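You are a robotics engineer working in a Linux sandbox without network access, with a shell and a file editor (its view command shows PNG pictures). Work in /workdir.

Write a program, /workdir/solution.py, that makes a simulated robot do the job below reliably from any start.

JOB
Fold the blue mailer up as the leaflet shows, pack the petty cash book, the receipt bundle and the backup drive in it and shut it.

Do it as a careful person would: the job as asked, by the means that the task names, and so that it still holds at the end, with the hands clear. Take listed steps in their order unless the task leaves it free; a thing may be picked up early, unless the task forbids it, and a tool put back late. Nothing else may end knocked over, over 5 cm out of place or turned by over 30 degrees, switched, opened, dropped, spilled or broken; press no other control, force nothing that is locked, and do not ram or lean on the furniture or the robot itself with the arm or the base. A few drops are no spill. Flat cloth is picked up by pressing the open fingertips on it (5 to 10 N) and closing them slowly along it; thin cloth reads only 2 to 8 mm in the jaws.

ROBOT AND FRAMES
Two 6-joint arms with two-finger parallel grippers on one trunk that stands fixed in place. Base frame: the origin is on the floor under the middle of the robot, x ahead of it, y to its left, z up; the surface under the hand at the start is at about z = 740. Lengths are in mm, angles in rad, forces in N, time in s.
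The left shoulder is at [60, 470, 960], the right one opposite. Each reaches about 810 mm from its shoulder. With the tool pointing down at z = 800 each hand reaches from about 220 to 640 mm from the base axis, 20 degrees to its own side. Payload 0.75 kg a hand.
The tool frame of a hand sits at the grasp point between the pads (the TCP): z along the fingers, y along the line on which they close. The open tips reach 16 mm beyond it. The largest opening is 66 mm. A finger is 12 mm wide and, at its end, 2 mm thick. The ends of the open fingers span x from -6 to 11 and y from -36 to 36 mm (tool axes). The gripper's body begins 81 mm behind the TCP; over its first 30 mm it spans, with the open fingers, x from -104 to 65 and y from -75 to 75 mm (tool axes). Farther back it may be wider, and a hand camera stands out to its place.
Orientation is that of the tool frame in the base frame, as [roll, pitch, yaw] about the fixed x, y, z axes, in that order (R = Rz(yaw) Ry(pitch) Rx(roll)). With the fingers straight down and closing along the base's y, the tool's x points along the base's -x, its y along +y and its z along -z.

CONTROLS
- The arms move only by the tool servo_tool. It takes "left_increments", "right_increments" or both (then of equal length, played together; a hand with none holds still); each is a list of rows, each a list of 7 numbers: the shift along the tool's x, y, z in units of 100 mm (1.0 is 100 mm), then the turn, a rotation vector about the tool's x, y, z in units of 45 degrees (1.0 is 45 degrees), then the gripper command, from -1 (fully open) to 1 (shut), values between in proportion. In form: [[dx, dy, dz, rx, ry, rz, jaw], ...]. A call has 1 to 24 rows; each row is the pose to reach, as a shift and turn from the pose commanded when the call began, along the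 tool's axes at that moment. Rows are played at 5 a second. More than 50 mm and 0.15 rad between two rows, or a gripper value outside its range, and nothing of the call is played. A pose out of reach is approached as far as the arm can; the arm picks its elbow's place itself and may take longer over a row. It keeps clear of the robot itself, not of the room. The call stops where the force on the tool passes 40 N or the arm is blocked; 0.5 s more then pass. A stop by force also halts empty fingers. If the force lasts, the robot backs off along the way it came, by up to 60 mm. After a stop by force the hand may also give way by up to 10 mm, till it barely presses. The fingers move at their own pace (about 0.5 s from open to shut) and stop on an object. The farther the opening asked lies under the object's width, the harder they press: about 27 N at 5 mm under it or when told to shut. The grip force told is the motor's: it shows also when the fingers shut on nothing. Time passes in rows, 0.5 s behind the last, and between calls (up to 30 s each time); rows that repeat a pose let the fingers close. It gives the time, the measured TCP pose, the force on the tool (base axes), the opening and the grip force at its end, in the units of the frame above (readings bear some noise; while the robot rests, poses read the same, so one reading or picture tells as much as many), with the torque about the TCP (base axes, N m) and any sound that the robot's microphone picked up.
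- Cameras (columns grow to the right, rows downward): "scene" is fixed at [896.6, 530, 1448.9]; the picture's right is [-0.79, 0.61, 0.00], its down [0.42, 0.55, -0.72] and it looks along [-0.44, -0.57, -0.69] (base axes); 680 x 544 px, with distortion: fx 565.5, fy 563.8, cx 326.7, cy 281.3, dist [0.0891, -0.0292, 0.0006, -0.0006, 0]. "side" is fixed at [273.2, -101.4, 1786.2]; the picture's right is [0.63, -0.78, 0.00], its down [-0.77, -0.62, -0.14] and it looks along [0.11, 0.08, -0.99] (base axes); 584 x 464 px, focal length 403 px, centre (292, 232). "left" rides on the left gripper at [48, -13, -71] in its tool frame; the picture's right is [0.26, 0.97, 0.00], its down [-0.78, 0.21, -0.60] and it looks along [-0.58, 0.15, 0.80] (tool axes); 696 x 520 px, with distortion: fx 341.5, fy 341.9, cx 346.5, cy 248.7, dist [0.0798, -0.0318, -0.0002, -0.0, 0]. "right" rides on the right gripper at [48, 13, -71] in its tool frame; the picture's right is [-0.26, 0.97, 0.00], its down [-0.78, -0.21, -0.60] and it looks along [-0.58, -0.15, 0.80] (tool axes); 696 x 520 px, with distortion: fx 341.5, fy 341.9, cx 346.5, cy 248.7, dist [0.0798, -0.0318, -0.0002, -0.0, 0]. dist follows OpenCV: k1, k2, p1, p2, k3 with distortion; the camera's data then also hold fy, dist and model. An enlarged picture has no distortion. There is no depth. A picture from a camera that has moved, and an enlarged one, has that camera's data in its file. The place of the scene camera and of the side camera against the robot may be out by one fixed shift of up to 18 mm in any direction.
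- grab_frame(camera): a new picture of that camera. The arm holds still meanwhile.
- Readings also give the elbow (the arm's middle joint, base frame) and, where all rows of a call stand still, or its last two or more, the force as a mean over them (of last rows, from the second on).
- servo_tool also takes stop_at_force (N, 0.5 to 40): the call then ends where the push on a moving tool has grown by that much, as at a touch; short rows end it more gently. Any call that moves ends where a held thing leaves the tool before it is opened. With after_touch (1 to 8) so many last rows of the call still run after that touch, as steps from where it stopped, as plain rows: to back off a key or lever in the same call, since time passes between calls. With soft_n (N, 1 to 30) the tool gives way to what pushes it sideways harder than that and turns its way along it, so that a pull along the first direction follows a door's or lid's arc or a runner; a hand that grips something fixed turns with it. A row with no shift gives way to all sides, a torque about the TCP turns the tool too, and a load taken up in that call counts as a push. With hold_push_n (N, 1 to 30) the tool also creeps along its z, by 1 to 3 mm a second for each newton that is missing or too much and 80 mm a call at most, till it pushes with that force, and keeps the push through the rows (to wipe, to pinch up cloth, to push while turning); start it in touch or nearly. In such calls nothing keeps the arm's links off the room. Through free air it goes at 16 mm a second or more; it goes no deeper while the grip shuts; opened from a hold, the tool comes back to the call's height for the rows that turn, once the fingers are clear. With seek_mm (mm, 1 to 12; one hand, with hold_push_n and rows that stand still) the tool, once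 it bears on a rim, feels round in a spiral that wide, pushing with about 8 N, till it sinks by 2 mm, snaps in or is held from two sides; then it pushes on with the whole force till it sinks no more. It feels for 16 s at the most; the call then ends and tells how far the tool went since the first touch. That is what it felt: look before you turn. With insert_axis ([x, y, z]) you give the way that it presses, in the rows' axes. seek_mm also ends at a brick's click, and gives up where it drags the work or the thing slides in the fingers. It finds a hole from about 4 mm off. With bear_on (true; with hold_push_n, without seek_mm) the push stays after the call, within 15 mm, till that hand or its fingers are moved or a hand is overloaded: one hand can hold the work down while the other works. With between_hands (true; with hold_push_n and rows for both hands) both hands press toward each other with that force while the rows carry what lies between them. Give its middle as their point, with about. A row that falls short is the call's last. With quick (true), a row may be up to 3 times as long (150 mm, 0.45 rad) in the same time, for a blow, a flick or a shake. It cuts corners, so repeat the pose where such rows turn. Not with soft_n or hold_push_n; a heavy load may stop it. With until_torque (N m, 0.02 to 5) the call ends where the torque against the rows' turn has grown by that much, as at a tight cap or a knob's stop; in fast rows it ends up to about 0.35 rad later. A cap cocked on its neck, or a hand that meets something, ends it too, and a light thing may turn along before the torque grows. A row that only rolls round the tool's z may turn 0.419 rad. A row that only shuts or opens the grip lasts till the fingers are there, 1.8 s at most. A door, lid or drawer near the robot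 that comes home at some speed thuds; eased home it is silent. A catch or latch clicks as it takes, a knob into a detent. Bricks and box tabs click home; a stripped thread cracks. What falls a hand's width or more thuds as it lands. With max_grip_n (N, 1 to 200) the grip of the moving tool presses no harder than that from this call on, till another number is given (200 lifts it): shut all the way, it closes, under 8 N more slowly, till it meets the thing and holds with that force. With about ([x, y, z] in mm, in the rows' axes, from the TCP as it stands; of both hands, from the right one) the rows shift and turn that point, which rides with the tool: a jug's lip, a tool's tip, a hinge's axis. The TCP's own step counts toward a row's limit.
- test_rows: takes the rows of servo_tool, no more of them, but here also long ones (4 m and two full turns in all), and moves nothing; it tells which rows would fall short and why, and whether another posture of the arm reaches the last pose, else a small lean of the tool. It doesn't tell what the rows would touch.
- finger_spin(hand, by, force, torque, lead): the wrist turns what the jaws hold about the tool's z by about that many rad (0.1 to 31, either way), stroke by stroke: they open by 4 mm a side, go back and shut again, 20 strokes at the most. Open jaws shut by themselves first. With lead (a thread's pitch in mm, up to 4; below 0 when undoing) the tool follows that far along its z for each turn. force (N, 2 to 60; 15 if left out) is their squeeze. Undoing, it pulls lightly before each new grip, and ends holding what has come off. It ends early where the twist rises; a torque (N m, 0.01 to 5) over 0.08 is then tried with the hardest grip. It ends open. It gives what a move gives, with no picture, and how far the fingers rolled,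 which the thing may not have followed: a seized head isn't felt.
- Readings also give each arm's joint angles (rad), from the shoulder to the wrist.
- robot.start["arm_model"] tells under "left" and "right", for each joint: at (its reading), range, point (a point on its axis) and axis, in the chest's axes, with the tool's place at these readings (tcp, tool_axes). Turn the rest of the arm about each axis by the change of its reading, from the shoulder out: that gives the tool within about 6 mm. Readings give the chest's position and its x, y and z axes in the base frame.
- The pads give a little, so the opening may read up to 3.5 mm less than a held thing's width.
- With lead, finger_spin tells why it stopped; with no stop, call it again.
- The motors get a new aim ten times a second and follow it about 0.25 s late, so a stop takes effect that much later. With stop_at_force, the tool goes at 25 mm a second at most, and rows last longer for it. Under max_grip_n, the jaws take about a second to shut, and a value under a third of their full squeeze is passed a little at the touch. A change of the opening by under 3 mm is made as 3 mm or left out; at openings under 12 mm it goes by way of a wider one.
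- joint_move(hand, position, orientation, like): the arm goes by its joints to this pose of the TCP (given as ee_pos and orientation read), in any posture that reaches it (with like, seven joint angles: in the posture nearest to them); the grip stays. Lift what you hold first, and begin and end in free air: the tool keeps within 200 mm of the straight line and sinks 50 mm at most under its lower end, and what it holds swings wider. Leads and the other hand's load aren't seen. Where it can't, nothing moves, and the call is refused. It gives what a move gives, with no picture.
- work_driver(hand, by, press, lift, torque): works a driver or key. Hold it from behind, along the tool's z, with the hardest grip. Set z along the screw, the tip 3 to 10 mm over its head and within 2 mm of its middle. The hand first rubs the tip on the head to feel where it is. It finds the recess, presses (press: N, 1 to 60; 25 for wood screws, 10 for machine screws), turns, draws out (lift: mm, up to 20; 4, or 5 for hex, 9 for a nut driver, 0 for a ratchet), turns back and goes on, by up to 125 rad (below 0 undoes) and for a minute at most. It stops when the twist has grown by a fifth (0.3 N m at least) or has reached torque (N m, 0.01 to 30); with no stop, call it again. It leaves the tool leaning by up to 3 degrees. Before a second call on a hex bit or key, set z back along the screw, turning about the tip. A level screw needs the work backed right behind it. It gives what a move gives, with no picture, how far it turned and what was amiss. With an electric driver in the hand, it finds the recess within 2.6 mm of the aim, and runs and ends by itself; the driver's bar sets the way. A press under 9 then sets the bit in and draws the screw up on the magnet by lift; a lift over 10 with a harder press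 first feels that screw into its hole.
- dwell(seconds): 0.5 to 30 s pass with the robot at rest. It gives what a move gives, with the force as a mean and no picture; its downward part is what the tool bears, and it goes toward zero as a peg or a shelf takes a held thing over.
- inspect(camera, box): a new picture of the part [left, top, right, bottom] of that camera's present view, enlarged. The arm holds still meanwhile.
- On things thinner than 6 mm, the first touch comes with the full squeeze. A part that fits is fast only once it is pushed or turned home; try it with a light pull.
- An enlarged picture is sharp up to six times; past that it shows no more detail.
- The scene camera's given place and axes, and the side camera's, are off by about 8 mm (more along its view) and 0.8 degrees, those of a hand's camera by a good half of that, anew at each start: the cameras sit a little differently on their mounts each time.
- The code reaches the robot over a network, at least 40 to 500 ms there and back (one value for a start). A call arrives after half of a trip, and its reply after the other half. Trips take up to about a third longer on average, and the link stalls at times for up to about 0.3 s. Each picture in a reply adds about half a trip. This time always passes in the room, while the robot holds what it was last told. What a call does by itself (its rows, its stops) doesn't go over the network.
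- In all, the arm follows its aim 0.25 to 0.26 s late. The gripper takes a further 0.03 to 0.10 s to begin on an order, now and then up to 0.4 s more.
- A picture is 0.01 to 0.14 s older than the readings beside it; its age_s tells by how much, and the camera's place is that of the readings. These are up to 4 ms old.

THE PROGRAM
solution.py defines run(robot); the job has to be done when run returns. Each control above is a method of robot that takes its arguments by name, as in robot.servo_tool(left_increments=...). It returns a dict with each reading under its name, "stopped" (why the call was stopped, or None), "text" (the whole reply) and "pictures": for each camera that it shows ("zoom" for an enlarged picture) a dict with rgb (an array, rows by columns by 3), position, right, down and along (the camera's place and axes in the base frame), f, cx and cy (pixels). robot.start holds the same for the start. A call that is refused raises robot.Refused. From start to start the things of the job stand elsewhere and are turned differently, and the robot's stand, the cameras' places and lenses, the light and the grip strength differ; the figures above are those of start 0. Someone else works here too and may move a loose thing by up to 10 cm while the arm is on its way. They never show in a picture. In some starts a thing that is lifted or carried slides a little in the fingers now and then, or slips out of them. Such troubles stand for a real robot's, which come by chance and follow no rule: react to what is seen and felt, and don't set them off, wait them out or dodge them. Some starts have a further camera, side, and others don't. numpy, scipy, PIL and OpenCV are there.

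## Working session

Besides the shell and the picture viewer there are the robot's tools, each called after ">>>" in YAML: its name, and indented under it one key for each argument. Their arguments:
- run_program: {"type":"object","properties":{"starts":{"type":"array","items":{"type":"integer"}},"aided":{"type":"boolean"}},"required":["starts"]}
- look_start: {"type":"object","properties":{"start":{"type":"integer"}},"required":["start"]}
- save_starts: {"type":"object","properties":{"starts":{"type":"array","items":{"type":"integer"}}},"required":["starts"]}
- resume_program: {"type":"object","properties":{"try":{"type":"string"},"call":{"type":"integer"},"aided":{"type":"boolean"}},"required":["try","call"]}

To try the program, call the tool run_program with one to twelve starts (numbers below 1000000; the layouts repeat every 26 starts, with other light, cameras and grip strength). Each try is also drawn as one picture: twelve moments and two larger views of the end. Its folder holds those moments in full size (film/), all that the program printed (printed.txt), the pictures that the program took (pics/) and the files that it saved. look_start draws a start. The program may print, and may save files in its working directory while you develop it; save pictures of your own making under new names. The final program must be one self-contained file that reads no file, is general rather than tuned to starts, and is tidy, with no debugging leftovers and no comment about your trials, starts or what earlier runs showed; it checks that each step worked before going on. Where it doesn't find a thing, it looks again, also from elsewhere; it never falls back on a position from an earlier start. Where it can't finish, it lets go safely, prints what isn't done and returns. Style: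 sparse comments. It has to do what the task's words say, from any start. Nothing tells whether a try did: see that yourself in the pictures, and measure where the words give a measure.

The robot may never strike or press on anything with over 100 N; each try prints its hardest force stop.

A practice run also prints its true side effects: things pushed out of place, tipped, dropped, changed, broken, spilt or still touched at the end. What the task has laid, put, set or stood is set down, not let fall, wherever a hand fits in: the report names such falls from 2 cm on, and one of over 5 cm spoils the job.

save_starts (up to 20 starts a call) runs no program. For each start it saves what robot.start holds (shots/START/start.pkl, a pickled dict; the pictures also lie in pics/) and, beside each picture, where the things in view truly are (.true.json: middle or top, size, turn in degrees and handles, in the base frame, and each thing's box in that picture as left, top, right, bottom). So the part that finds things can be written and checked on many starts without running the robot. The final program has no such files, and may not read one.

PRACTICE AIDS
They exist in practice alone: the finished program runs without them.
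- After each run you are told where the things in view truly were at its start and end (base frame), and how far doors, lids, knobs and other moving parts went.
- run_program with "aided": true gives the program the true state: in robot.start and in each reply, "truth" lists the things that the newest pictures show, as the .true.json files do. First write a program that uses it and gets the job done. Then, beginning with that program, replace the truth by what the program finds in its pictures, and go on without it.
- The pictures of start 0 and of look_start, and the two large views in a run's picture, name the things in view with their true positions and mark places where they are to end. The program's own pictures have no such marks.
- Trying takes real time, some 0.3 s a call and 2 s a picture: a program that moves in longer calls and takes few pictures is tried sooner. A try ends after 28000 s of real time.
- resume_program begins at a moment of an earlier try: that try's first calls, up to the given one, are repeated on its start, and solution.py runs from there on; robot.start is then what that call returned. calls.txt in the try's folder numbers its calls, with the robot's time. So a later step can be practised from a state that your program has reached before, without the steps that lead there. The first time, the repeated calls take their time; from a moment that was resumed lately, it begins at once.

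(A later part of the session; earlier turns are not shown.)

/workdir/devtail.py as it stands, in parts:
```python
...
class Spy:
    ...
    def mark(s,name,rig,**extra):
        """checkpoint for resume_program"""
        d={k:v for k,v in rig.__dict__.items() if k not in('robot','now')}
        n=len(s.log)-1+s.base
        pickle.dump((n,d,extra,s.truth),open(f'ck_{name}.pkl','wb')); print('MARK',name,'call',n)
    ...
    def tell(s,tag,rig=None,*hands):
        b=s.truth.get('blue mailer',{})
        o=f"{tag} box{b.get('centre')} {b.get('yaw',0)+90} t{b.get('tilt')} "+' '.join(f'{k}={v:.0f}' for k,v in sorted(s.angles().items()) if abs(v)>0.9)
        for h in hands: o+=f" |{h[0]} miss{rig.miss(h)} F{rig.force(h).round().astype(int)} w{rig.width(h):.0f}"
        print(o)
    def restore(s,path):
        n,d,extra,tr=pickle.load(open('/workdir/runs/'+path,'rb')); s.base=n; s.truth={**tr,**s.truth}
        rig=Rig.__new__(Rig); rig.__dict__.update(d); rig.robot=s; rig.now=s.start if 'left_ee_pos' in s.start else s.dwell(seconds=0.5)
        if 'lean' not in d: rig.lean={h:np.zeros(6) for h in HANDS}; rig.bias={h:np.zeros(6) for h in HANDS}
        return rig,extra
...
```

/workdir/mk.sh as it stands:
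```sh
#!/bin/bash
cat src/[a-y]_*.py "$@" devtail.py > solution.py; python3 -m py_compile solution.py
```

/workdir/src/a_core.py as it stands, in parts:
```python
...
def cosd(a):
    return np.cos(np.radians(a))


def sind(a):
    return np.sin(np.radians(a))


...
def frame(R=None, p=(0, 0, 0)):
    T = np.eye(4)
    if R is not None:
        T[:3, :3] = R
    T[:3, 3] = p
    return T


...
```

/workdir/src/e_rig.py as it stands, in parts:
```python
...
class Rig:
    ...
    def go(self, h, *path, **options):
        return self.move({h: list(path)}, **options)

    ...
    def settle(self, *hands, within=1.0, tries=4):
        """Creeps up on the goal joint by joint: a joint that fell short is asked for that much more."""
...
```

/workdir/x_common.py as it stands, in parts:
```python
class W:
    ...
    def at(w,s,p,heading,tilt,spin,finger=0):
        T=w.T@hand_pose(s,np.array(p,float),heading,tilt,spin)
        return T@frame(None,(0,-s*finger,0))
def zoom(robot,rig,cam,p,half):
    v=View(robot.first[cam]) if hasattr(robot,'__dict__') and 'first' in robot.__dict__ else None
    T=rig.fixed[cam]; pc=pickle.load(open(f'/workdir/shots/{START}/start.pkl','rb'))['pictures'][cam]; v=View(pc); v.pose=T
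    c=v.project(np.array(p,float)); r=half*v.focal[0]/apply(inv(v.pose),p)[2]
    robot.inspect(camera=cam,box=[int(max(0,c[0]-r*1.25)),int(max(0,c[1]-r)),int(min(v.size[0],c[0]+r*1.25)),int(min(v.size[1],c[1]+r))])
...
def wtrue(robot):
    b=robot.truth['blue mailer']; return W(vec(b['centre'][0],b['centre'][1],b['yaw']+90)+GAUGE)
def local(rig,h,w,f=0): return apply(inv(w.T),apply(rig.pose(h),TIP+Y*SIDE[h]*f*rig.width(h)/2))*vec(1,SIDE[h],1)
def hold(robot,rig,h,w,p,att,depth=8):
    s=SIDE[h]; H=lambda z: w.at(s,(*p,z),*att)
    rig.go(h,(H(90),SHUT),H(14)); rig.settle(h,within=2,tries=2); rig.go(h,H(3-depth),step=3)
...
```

>>> resume_program:
  try: "018_start15"
  call: 64
  aided: true

```text
start 15: the program ran to its end; ended at 519 s after 39 calls; force stops 0; side effects: records is still touched; picture: runs/020_start15/film.png
truly, at the start (base frame, mm): blue mailer middle [335.0, 11.0, 741.0], turned -92.0 degrees; petty cash book middle [694.0, -173.0, 748.0], turned 175.0 degrees; blue mailer inside top [339.0, 10.0, 743.0], turned -92.0 degrees; receipt bundle middle [517.0, -294.0, 748.0], turned -155.0 degrees; backup drive middle [722.0, 280.0, 748.0], turned -37.0 degrees; blue mailer left outer wall middle [341.0, 153.0, 741.0], turned to 0.0 degrees (shut 90.0, open 0.0); blue mailer left wall top middle [342.0, 191.0, 741.0], turned to 0.0 degrees (shut 90.0, open 0.0); blue mailer right inner wall middle [327.0, -207.0, 741.0], turned to 0.0 degrees (shut 90.0, open 0.0); blue mailer right wall top middle [329.0, -170.0, 741.0], turned to 0.0 degrees (shut 90.0, open 0.0); blue mailer left front ear middle [241.0, 149.0, 741.0], turned to -0.0 degrees (shut 90.0, open 0.0); blue mailer left inner wall middle [344.0,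 229.0, 741.0], turned to 0.0 degrees (shut 90.0, open 0.0); blue mailer right outer wall middle [330.0, -132.0, 741.0], turned to 0.0 degrees (shut 90.0, open 0.0); blue mailer right back ear middle [430.0, -128.0, 741.0], turned to 0.0 degrees (shut 90.0, open 0.0); blue mailer left back ear middle [440.0, 142.0, 741.0], turned to 0.0 degrees (shut 90.0, open 0.0); blue mailer front wall middle [235.0, 14.0, 741.0], turned to 0.0 degrees (shut 90.0, open 0.0); blue mailer back wall middle [437.0, 7.0, 741.0], turned to -0.0 degrees (shut 90.0, open 0.0)
truly, at the end (base frame, mm): blue mailer middle [343.0, 17.0, 741.0], turned -94.0 degrees; petty cash book middle [694.0, -173.0, 748.0], turned 175.0 degrees; blue mailer inside top [347.0, 17.0, 743.0], turned -94.0 degrees; receipt bundle middle [517.0, -294.0, 748.0], turned -155.0 degrees; backup drive middle [722.0, 280.0, 748.0], turned -37.0 degrees; blue mailer left back ear middle [450.0, 108.0, 771.0], turned to 103.9 degrees (shut 90.0, open 0.0); blue mailer front wall middle [243.0, 25.0, 741.0], turned to 0.0 degrees (shut 90.0, open 0.0); blue mailer right outer wall middle [333.0, -125.0, 741.0], turned to 0.0 degrees (shut 90.0, open 0.0); blue mailer right front ear middle [234.0, -110.0, 741.0], turned to 0.0 degrees (shut 90.0, open 0.0); blue mailer left outer wall middle [354.0, 160.0, 742.0], turned to -0.0 degrees (shut 90.0, open 0.0); blue mailer left lid wing middle [553.0, 125.0, 742.0], turned to 0.0 degrees (shut 90.0, open 0.0); blue mailer left wall top middle [356.0, 198.0, 742.0], turned to -0.0 degrees (shut 90.0, open 0.0); blue mailer right wall top middle [330.0, -163.0, 742.0], turned to -0.0 degrees (shut 90.0, open 0.0); blue mailer left inner wall middle [359.0, 235.0,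 742.0], turned to 0.0 degrees (shut 90.0, open 0.0); blue mailer back wall middle [444.0, 10.0, 741.0], turned to -0.0 degrees (shut 90.0, open 0.0); blue mailer right back ear middle [433.0, -125.0, 742.0], turned to 0.0 degrees (shut 90.0, open 0.0)
truly, parts that move: blue mailer left outer wall turns from 90 (shut) to 0 (open) degrees: 0 at the start, 0 to 0 on the way, -0 at the end; blue mailer left wall top turns from 90 (shut) to 0 (open) degrees: 0 at the start, 0 to 0 on the way, -0 at the end; blue mailer right inner wall turns from 90 (shut) to 0 (open) degrees: 0 at the start, 0 to 0 on the way, 0 at the end; blue mailer right wall top turns from 90 (shut) to 0 (open) degrees: 0 at the start, 0 to 0 on the way, -0 at the end; blue mailer left front ear turns from 90 (shut) to 0 (open) degrees: -0 at the start, -0 to -0 on the way, -0 at the end; blue mailer left inner wall turns from 90 (shut) to 0 (open) degrees: 0 at the start, 0 to 0 on the way, 0 at the end; blue mailer right outer wall turns from 90 (shut) to 0 (open) degrees: 0 at the start, 0 to 0 on the way, 0 at the end; blue mailer right back ear turns from 90 (shut) to 0 (open) degrees: 0 at the start, 0 to 0 on the way, 0 at the end
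105 0 102.4 51.1 51.1 -0.0
105 3 104.3 59.3 59.3 -0.0
105 6 102.7 60.1 60.1 -0.0
105 15 103.0 61.3 61.3 -0.0
105 30 101.9 61.3 61.3 -0.0
105 90 103.0 62.6 62.6 -0.0
150 0 150.6 77.7 77.7 -0.0
150 30 152.0 89.8 84.0 -0.0
172 30 172.0 103.9 103.9 -0.0
```

```bash
cd /workdir
cat > e10.py <<'E'
START=15
def experiment(robot):
    rig,x=robot.restore('018_start15/ck_ear.pkl')
    L,R='left','right'
    zoom(robot,rig,'side',(450,100,740),130); w=wtrue(robot)
    rig.go(R,frame(None,(0,0,40))@rig.goal[R],step=5)
    hold(robot,rig,R,w,(10,-10),(-90,15,-90),12); robot.tell('hold',rig,R); w=wtrue(robot)
    S=lambda u,v,z: w.at(1,(u,v,z),-90,48,0,33)
    rig.go(L,w.at(1,(105,190,70),-90,7,0,33),S(115,185,50),S(115,180,10),step=15); rig.settle(L)
    for u,v,z in ((116,140,6),(117,118,5),(118,110,6)):
        rig.go(L,S(u,v,z),step=4); robot.tell(f'{local(rig,L,w,1)}',rig,L)
    for th,v in ((15,105),(25,99),(35,95),(50,95),(62,95)):
        rig.go(L,S(66.5+52*cosd(th),v,52*sind(th)),step=4); robot.tell(f'{local(rig,L,w,1)}',rig,L,R)
    rig.now=robot.dwell(seconds=6); robot.tell(f'{local(rig,L,w,1)}',rig,L,R)
    zoom(robot,rig,'scene',(450,100,770),150)
    rig.go(L,S(112,100,25),S(112,150,20),S(112,200,40),step=8); robot.tell('out',rig,L,R)
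    robot.mark('back1',rig)
E
./mk.sh x_common.py e10.py
```

```text
(no output)
```

>>> resume_program:
  try: "018_start15"
  call: 64
  aided: true

```text
start 15: the program ran to its end; ended at 155 s after 20 calls; force stops 0; side effects: records is still touched; picture: runs/021_start15/film.png
truly, at the start (base frame, mm): blue mailer middle [335.0, 11.0, 741.0], turned -92.0 degrees; petty cash book middle [694.0, -173.0, 748.0], turned 175.0 degrees; blue mailer inside top [339.0, 10.0, 743.0], turned -92.0 degrees; receipt bundle middle [517.0, -294.0, 748.0], turned -155.0 degrees; backup drive middle [722.0, 280.0, 748.0], turned -37.0 degrees; blue mailer left outer wall middle [341.0, 153.0, 741.0], turned to 0.0 degrees (shut 90.0, open 0.0); blue mailer left wall top middle [342.0, 191.0, 741.0], turned to 0.0 degrees (shut 90.0, open 0.0); blue mailer right inner wall middle [327.0, -207.0, 741.0], turned to 0.0 degrees (shut 90.0, open 0.0); blue mailer right wall top middle [329.0, -170.0, 741.0], turned to 0.0 degrees (shut 90.0, open 0.0); blue mailer left front ear middle [241.0, 149.0, 741.0], turned to -0.0 degrees (shut 90.0, open 0.0); blue mailer left inner wall middle [344.0, 229.0, 741.0], turned to 0.0 degrees (shut 90.0, open 0.0); blue mailer right outer wall middle [330.0, -132.0, 741.0], turned to 0.0 degrees (shut 90.0, open 0.0); blue mailer right back ear middle [430.0, -128.0, 741.0], turned to 0.0 degrees (shut 90.0, open 0.0); blue mailer left back ear middle [440.0, 142.0, 741.0], turned to 0.0 degrees (shut 90.0, open 0.0); blue mailer front wall middle [235.0, 14.0, 741.0], turned to 0.0 degrees (shut 90.0, open 0.0); blue mailer back wall middle [437.0, 7.0, 741.0], turned to -0.0 degrees (shut 90.0,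 open 0.0)
truly, at the end (base frame, mm): blue mailer middle [344.0, 19.0, 741.0], turned -94.0 degrees; petty cash book middle [694.0, -173.0, 748.0], turned 175.0 degrees; blue mailer inside top [348.0, 19.0, 743.0], turned -94.0 degrees; receipt bundle middle [517.0, -294.0, 748.0], turned -155.0 degrees; backup drive middle [722.0, 280.0, 748.0], turned -37.0 degrees; blue mailer left back ear middle [451.0, 132.0, 768.0], turned to 59.8 degrees (shut 90.0, open 0.0); blue mailer back wall middle [445.0, 12.0, 742.0], turned to 0.5 degrees (shut 90.0, open 0.0); blue mailer front wall middle [243.0, 26.0, 742.0], turned to 0.0 degrees (shut 90.0, open 0.0); blue mailer left lid wing middle [553.0, 128.0, 742.0], turned to -0.0 degrees (shut 90.0, open 0.0); blue mailer left wall top middle [356.0, 200.0, 742.0], turned to 0.0 degrees (shut 90.0, open 0.0); blue mailer left outer wall middle [354.0, 162.0, 742.0], turned to 0.0 degrees (shut 90.0, open 0.0); blue mailer left inner wall middle [359.0, 237.0, 742.0], turned to -0.0 degrees (shut 90.0, open 0.0); blue mailer right outer wall middle [334.0, -124.0, 742.0], turned to 0.0 degrees (shut 90.0, open 0.0); blue mailer left front ear middle [254.0, 161.0, 742.0], turned to 0.0 degrees (shut 90.0, open 0.0); blue mailer right back ear middle [434.0, -122.0, 742.0], turned to 0.0 degrees (shut 90.0, open 0.0); blue mailer right front ear middle [235.0, -109.0, 742.0], turned to 0.0 degrees (shut 90.0, open 0.0)
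truly, parts that move: blue mailer left outer wall turns from 90 (shut) to 0 (open) degrees: 0 at the start, 0 to 0 on the way, 0 at the end; blue mailer left wall top turns from 90 (shut) to 0 (open) degrees: 0 at the start, 0 to 0 on the way, 0 at the end; blue mailer right inner wall turns from 90 (shut) to 0 (open) degrees: 0 at the start, 0 to 0 on the way, 0 at the end; blue mailer right wall top turns from 90 (shut) to 0 (open) degrees: 0 at the start, 0 to 0 on the way, -0 at the end; blue mailer left front ear turns from 90 (shut) to 0 (open) degrees: -0 at the start, -0 to -0 on the way, 0 at the end; blue mailer left inner wall turns from 90 (shut) to 0 (open) degrees: 0 at the start, 0 to 0 on the way, -0 at the end; blue mailer right outer wall turns from 90 (shut) to 0 (open) degrees: 0 at the start, 0 to 0 on the way, 0 at the end; blue mailer right back ear turns from 90 (shut) to 0 (open) degrees: 0 at the start, 0 to 0 on the way, 0 at the end
hold box[342.0, 17.0, 741.0] -4.0 t0 earBL=23 |r miss[ 1.7  2.6 13.2] F[ -8 -11  16] w0
[118.5 140.7   8.7] box[343.0, 19.0, 741.0] -4.0 t0 earBL=24 |l miss[2.4 0.7 2.5] F[-5  3  2] w66
[118.2 119.    6.2] box[343.0, 19.0, 741.0] -4.0 t0 earBL=34 |l miss[1.3 1.  1.1] F[-5  3  2] w66
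[120.2 113.8   5.9] box[344.0, 19.0, 741.0] -4.0 t0 earBL=39 |l miss[ 2.6  3.6 -0.1] F[-6  6  2] w66
[120.4 112.3   8.1] box[344.0, 19.0, 741.0] -4.0 t0 back=2 earBL=43 |l miss[ 4.3  6.8 -5.6] F[ 4  2 -8] w66 |r miss[ 2.9  4.5 13.1] F[-5 -7 16] w0
[119.9 111.8  13.3] box[344.0, 19.0, 741.0] -4.0 t0 back=8 earBL=46 |l miss[ 7.4 12.  -9. ] F[12  2 -9] w66 |r miss[ 3.   4.5 13.1] F[-4 -8 16] w0
[118.  111.1  18.6] box[344.0, 19.0, 741.0] -4.0 t0 back=14 earBL=58 |l miss[ 10.2  15.  -11.6] F[ 13   2 -11] w66 |r miss[ 3.   4.6 13.1] F[-5 -8 18] w0
[101.7  97.   39.4] box[344.0, 19.0, 741.0] -4.0 t0 earBL=107 |l miss[ 2.   1.9 -0.6] F[ 7 -3 -5] w66 |r miss[ 2.9  4.6 13.1] F[-4 -5 14] w0
[91.4 97.2 45.4] box[344.0, 19.0, 741.0] -4.0 t0 earBL=105 |l miss[ 0.8  2.3 -0.7] F[ 7 -3 -4] w66 |r miss[ 3.   4.6 13.1] F[-4 -6 16] w0
[90.8 97.3 46.6] box[344.0, 19.0, 741.0] -4.0 t0 earBL=105 |l miss[0.2 2.4 0.5] F[ 5 -2 -3] w66 |r miss[ 3.4  4.7 13.2] F[-4 -6 16] w0
out box[344.0, 19.0, 741.0] -4.0 t0 earBL=60 |l miss[-0.5 -2.1 -1.8] F[ 5 -2 -5] w66 |r miss[ 3.4  4.8 13.2] F[-4 -6 16] w0
MARK back1 call 84
```

```bash
cd /workdir; ls; wc -l src/*.py *.py; cat mk.sh
```

```text
__pycache__
an1.py
an2.py
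c1.py
cal.pkl
cal1.py
cal2.py
cal3.py
chk.py
dev.py
devtail.py
dump.py
e1.py
e10.py
e2.py
e3.py
e4.py
e5.py
e6.py
e7.py
e8.py
e9.py
fr.py
fr2.py
fr3.py
fr4.py
fr5.py
geo.py
hull.py
lib0.py
locals.json
mk.sh
mont.py
pics
poses.json
runs
shots
solution.py
src
st.py
start0
tmp
vis0.py
x_common.py
   133 src/a_core.py
    91 src/b_box.py
    79 src/c_view.py
   109 src/d_err.py
   174 src/e_rig.py
    50 src/g_cal.py
    18 an1.py
    12 an2.py
     3 c1.py
    35 cal1.py
    42 cal2.py
    17 cal3.py
    56 chk.py
    37 dev.py
    43 devtail.py
    18 dump.py
    16 e1.py
    17 e10.py
    32 e2.py
    23 e3.py
    18 e4.py
     4 e5.py
    19 e6.py
    14 e7.py
    15 e8.py
    21 e9.py
    17 fr.py
     9 fr2.py
    29 fr3.py
    19 fr4.py
     7 fr5.py
    32 geo.py
    37 hull.py
    42 lib0.py
    15 mont.py
   731 solution.py
    19 st.py
    16 vis0.py
    35 x_common.py
  2104 total
#!/bin/bash
cat src/[a-y]_*.py "$@" devtail.py > solution.py; python3 -m py_compile solution.py
```

```bash
cd /workdir; cat src/a_core.py src/b_box.py src/c_view.py
```

```text
"""Folds a roll-end mailer with two arms, packs three things into it and shuts it."""
import cv2
import numpy as np
from scipy.optimize import least_squares
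from scipy.spatial.transform import Rotation

HANDS = ('left', 'right')
SIDE = {'left': 1, 'right': -1}
HAND = {1: 'left', -1: 'right'}
X, Y, Z = np.eye(3)


class Failed(Exception):
    pass


def vec(*a):
    return np.array(a, float)


def unit(v):
    return np.asarray(v, float) / np.linalg.norm(v)


def cosd(a):
    return np.cos(np.radians(a))


def sind(a):
    return np.sin(np.radians(a))


def wrap(a, period=360.0):
    return (a + period / 2) % period - period / 2


def rot(w):
    return cv2.Rodrigues(np.asarray(w, float))[0]


def turn(axis, degrees):
    return rot(np.asarray(axis, float) * np.radians(degrees))


def rotvec(R):
    return Rotation.from_matrix(R).as_rotvec()


def frame(R=None, p=(0, 0, 0)):
    T = np.eye(4)
    if R is not None:
        T[:3, :3] = R
    T[:3, 3] = p
    return T


def inv(T):
    return frame(T[:3, :3].T, -T[:3, :3].T @ T[:3, 3])


def apply(T, P):
    return np.asarray(P, float) @ T[:3, :3].T + T[:3, 3]


def nudge(x):
    """Small rigid motion from a shift in mm and a rotation vector in degrees."""
    return frame(rot(np.radians(x[3:6])), x[:3])


def blend(A, B, t):
    return frame(A[:3, :3] @ rot(t * rotvec(A[:3, :3].T @ B[:3, :3])), A[:3, 3] + t * (B[:3, 3] - A[:3, 3]))


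# ---------------------------------------------------------------- arm kinematics

UPPER, FORE, WRIST = np.hypot(59.55, 300), 300.0, 199.8
BEND = np.arctan2(59.55, 300)
FLANGE = np.array([[0, 0, 1.0], [0, 1, 0], [-1, 0, 0]])
Q_LOW = vec(-3.054, -1.815, 0.035, -3.054, -1.832, -3.054)
Q_HIGH = vec(3.054, 1.221, 3.106, 3.054, 2.199, 3.054)


def joint_signs(s):
    return vec(-s, 1, 1, -s, 1, -s)


def links(s, q):
    """Frames of the six joints and of the tool, for joint angles in right-handed signs."""
    T = frame(rot(Z * q[0]), (60, 470 * s, 960))
    out = [T]
    for axis, angle, shift in ((Y, q[1], (0, 0, 0)), (Y, q[2] - np.pi / 2, (59.55, 0, 300)), (X, q[3], (200, 0, 0)),
                               (Y, q[4], (100, 0, 0)), (X, q[5], (0, 0, 0))):
        T = T @ frame(rot(axis * angle), shift)
        out.append(T)
    return out + [T @ frame(FLANGE, (WRIST, 0, 0))]


def solve_arm(s, T, near=None):
    """Joint angles for a tool pose (nearest to `near`), or None where the arm is too short."""
    w = T[:3, 3] - WRIST * T[:3, 2] - vec(60, 470 * s, 960)
    r, d = np.hypot(w[0], w[1]), np.linalg.norm(w)
    if d > UPPER + FORE - 1 or d < 80:
        return None
    shoulder = np.pi / 2 - np.arctan2(w[2], r) - np.arccos((UPPER ** 2 + d * d - FORE ** 2) / (2 * UPPER * d)) - BEND
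    elbow = np.pi - np.arccos((UPPER ** 2 + FORE ** 2 - d * d) / (2 * UPPER * FORE)) + BEND
    waist = np.arctan2(w[1], w[0])
    M = (rot(Z * waist) @ rot(Y * (shoulder + elbow - np.pi / 2))).T @ T[:3, :3] @ FLANGE.T
    options = []
    for k in (1, -1):
        options.append(vec(waist, shoulder, elbow, np.arctan2(k * M[1, 0], -k * M[2, 0]),
                           k * np.arccos(np.clip(M[0, 0], -1, 1)), np.arctan2(k * M[0, 1], k * M[0, 2])))
    if near is None:
        return options[0]
    for q in options:
        q[3::2] = near[3::2] + wrap(q[3::2] - near[3::2], 2 * np.pi)
    return min(options, key=lambda q: np.abs(q - near).sum())


def in_range(q, margin=0.03):
    return q is not None and bool(np.all(q > Q_LOW + margin) and np.all(q < Q_HIGH - margin))


def attitude(heading, tilt, spin):
    """Tool axes: turned by `spin` about the vertical, then the fingers swung by `tilt` from down toward `heading`."""
    return turn(vec(sind(heading), -cosd(heading), 0), tilt) @ turn(Z, spin) @ np.diag([-1.0, 1, -1])


def jacobian(s, q, point=None):
    """How the tool moves (mm at `point`, rad) with each joint."""
    F = links(s, q)
    point = F[-1][:3, 3] if point is None else point
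    axes = [T[:3, k] for T, k in zip(F, (2, 1, 1, 0, 1, 0))]
    return np.array([np.r_[np.cross(a, point - T[:3, 3]), a] for a, T in zip(axes, F)]).T


# ---------------------------------------------------------------- the mailer

TABLE, CARD = 740.0, 2.8
HALF_U, HALF_V, HEIGHT, LID = 66.5, 108.3, 68.8, 130.2


def arc(centre, radius, a0, a1, n=5):
    return [(centre[0] + radius * cosd(a), centre[1] + radius * sind(a)) for a in np.linspace(a0, a1, n)]


def mirrored(half):
    return half + [(u, -v) for u, v in half[::-1] if v]


def build_panels():
    """name: (parent, point on the crease, crease axis, outline) on the flat blank; u runs to the lid, v to the left."""
    panels = {
        'floor': (None, None, None, mirrored([(66.5, 108.3), (-66.5, 108.3)])),
        'front': ('floor', (-66.5, 0), Y, mirrored([(-66.5, 105.3), (-135.2, 105.3)] + arc((-135.2, 0), 10.5, 90, 0))),
        'back': ('floor', (66.5, 0), -Y, mirrored([(135.3, 105.3), (66.5, 105.3)])),
        'lid': ('back', (135.3, 0), -Y, mirrored([(265.5, 97.3), (135.3, 97.3)])),
        'tuck': ('lid', (265.5, 0), -Y, mirrored(arc((307.5, 73), 19.5, 0, 90) + [(265.5, 92.5)])),
    }
    ear = [(133.5, 105.3), (130.8, 143), (118, 167.5), (73, 167.5), (70, 164.5), (70, 105.3)]
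    wing = [(258.5, 97.3), (236, 157.5), (192.5, 157.5), (177.3, 148.5), (163.7, 138.8), (150.5, 126.5), (141.3, 112.5),
            (138, 97.3)]
    for s, k in ((1, 'L'), (-1, 'R')):
        for name, parent, crease, outline in (
                ('earB', 'back', 105, ear), ('earF', 'front', 105, [(-u, v) for u, v in ear]), ('wing', 'lid', 97, wing),
                ('outer', 'floor', 108.3, [(67.7, 108.3), (67.7, 177.5), (-67.7, 177.5), (-67.7, 108.3)]),
                ('top', 'outer' + k, 177.3, [(63.6, 177.5), (63.6, 184.2), (-63.6, 184.2), (-63.6, 177.5)]),
                ('inner', 'top' + k, 184.2, [(63.6, 184.2), (60.7, 251.5), (-60.7, 251.5), (-63.6, 184.2)])):
            panels[name + k] = (parent, (0, s * crease), s * X, [(u, s * v) for u, v in outline])
    for name, (parent, point, axis, outline) in panels.items():
        outline = np.array(outline, float)
        if cv2.contourArea(outline.astype(np.float32), True) < 0:
            outline = outline[::-1]
        panels[name] = (parent, None if point is None else vec(*point, 0), axis, outline)
    return panels


PANELS = build_panels()
CREASES = [name for name in PANELS if name != 'floor']


def panel_frames(pose, angles):
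    """Where each panel's flat coordinates lie in the base frame; z = 0 is the middle of the card."""
    out = {'floor': pose}
    for name in CREASES:
        parent, point, axis, _ = PANELS[name]
        R = turn(axis, angles.get(name, 0.0))
        out[name] = out[parent] @ frame(R, point - R @ point)
    return out


def on_table(x, y, yaw):
    return frame(turn(Z, yaw), (x, y, TABLE + CARD / 2))


def inside(outline, P):
    a, b = outline, np.roll(outline, -1, 0)
    u, v = P[:, :1], P[:, 1:2]
    spans = (a[:, 1] > v) != (b[:, 1] > v)
    cross = a[:, 0] + (v - a[:, 1]) * (b[:, 0] - a[:, 0]) / np.where(b[:, 1] == a[:, 1], 1, b[:, 1] - a[:, 1])
    return (spans & (u < cross)).sum(1) % 2 == 1


def rim_samples(outline, step):
    """Points along an outline, with their outward normals."""
    points, normals = [], []
    for a, b in zip(outline, np.roll(outline, -1, 0)):
        length = np.linalg.norm(b - a)
        n = max(1, int(round(length / step)))
        points += [a + (b - a) * (i + 0.5) / n for i in range(n)]
        normals += [vec(b[1] - a[1], a[0] - b[0]) / length] * n
    return np.pad(points, ((0, 0), (0, 1))), np.pad(normals, ((0, 0), (0, 1)))


def on_blank(P):
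    return np.any([inside(p[3], P) for p in PANELS.values()], 0)


def blank_rim():
    points, normals = map(np.vstack, zip(*[rim_samples(p[3], 5) for p in PANELS.values()]))
    free = ~on_blank(points + 2 * normals) & ~on_blank(points + 5 * normals)
    return points[free], normals[free]


RIM, RIM_NORMALS = blank_rim()


# ---------------------------------------------------------------- pictures

class View:
    """A picture with its lens; `pose` is the camera's frame (right, down, along) in the base frame."""

    def __init__(self, picture):
        self.rgb = np.asarray(picture['rgb']).astype(np.float32)
        axes = np.array([picture['right'], picture['down'], picture['along']], float).T
        self.pose = frame(Rotation.from_matrix(axes).as_matrix(), picture['position'])
        self.focal = vec(picture['f'], picture.get('fy') or picture['f'])
        self.centre = vec(picture['cx'], picture['cy']) - 0.5
        self.dist = np.zeros(5) if picture.get('dist') is None else np.array(picture['dist'], float)
        self.size = vec(*self.rgb.shape[1::-1])
        self.blue = self.rgb[..., 2] - self.rgb[..., 0]
        self.hidden = np.zeros(self.rgb.shape[:2], np.float32)

    def project(self, P, pose=None):
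        q = apply(inv(self.pose if pose is None else pose), P)
        depth = np.maximum(q[..., 2], 1e-3)
        x, y = np.clip(q[..., 0] / depth, -4, 4), np.clip(q[..., 1] / depth, -4, 4)
        k1, k2, p1, p2, k3 = self.dist
        r2 = np.minimum(x * x + y * y, 2.0)
        d = 1 + r2 * (k1 + r2 * (k2 + r2 * k3))
        return np.stack([x * d + 2 * p1 * x * y + p2 * (r2 + 2 * x * x),
                         y * d + p1 * (r2 + 2 * y * y) + 2 * p2 * x * y], -1) * self.focal + self.centre

    def rays(self, pixels):
        K = np.array([[self.focal[0], 0, self.centre[0]], [0, self.focal[1], self.centre[1]], [0, 0, 1]])
        xy = cv2.undistortPoints(np.asarray(pixels, float).reshape(-1, 1, 2), K, self.dist)[:, 0]
        return np.c_[xy, np.ones(len(xy))] @ self.pose[:3, :3].T

    def on_plane(self, pixels, z):
        d = self.rays(pixels)
        return self.pose[:3, 3] + d * ((z - self.pose[2, 3]) / d[:, 2:])

    def shows(self, pixels, margin=2):
        return np.all((pixels > margin) & (pixels < self.size - 1 - margin), -1)


def sample(image, pixels):
    m = np.asarray(pixels, np.float32)
    m = m[:, None] if m.ndim == 2 else m
    out = cv2.remap(image, m[..., 0], m[..., 1], cv2.INTER_LINEAR, borderMode=cv2.BORDER_REPLICATE)
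    return out[:, 0] if np.ndim(pixels) == 2 else out


def screen_normals(view, P, along, out):
    """Pixels of edge points, and the unit normals of the edges in the picture on the side of `out`."""
    px = view.project(P)
    t = view.project(P + along) - px
    n = np.c_[t[:, 1], -t[:, 0]] / (np.linalg.norm(t, axis=1, keepdims=True) + 1e-9)
    return px, n * np.sign(np.sum(n * (view.project(P + out) - px), 1, keepdims=True) + 1e-12)


def peaks(score, steps):
    """Place of each row's largest value, between the samples."""
    i = np.clip(score.argmax(1), 1, score.shape[1] - 2)
    rows = np.arange(len(score))
    a, b, c = score[rows, i - 1], score[rows, i], score[rows, i + 1]
    return steps[i] + np.clip(0.5 * (a - c) / np.minimum(a - 2 * b + c, -1e-6), -1, 1) * (steps[1] - steps[0]), i


def rim_edges(view, pose, reach):
    """Finds the flat blank's rim near where `pose` puts it: rim indices, pixels found, their normals."""
    P = apply(pose, RIM + Z * CARD / 2)
    out = RIM_NORMALS @ pose[:3, :3].T
    px, n = screen_normals(view, P, np.cross(Z, out), out)
    steps = np.arange(-reach, reach + 0.1, 0.5)
    line = px[:, None] + n[:, None] * steps[None, :, None]
    drop = sample(view.blue, line - n[:, None]) - sample(view.blue, line + n[:, None])
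    offset, i = peaks(drop * (1 - 0.4 * np.abs(steps) / reach), steps)
    found = px + n * offset[:, None]
    near, far = sample(view.rgb, found - 3 * n), sample(view.rgb, found + 5 * n)
    good = (view.shows(found, 6) & (drop[np.arange(len(i)), i] > 14) & (np.abs(offset) < reach - 0.6)
            & (near[:, 2] > 1.35 * near[:, 0] + 10) & (near[:, 2] > 70) & (far[:, 0] > 0.5 * near[:, 2])
            & (far[:, 2] < 1.25 * far[:, 0]) & (sample(view.hidden, found) < 0.1))
    return np.flatnonzero(good), found[good], n[good]
```

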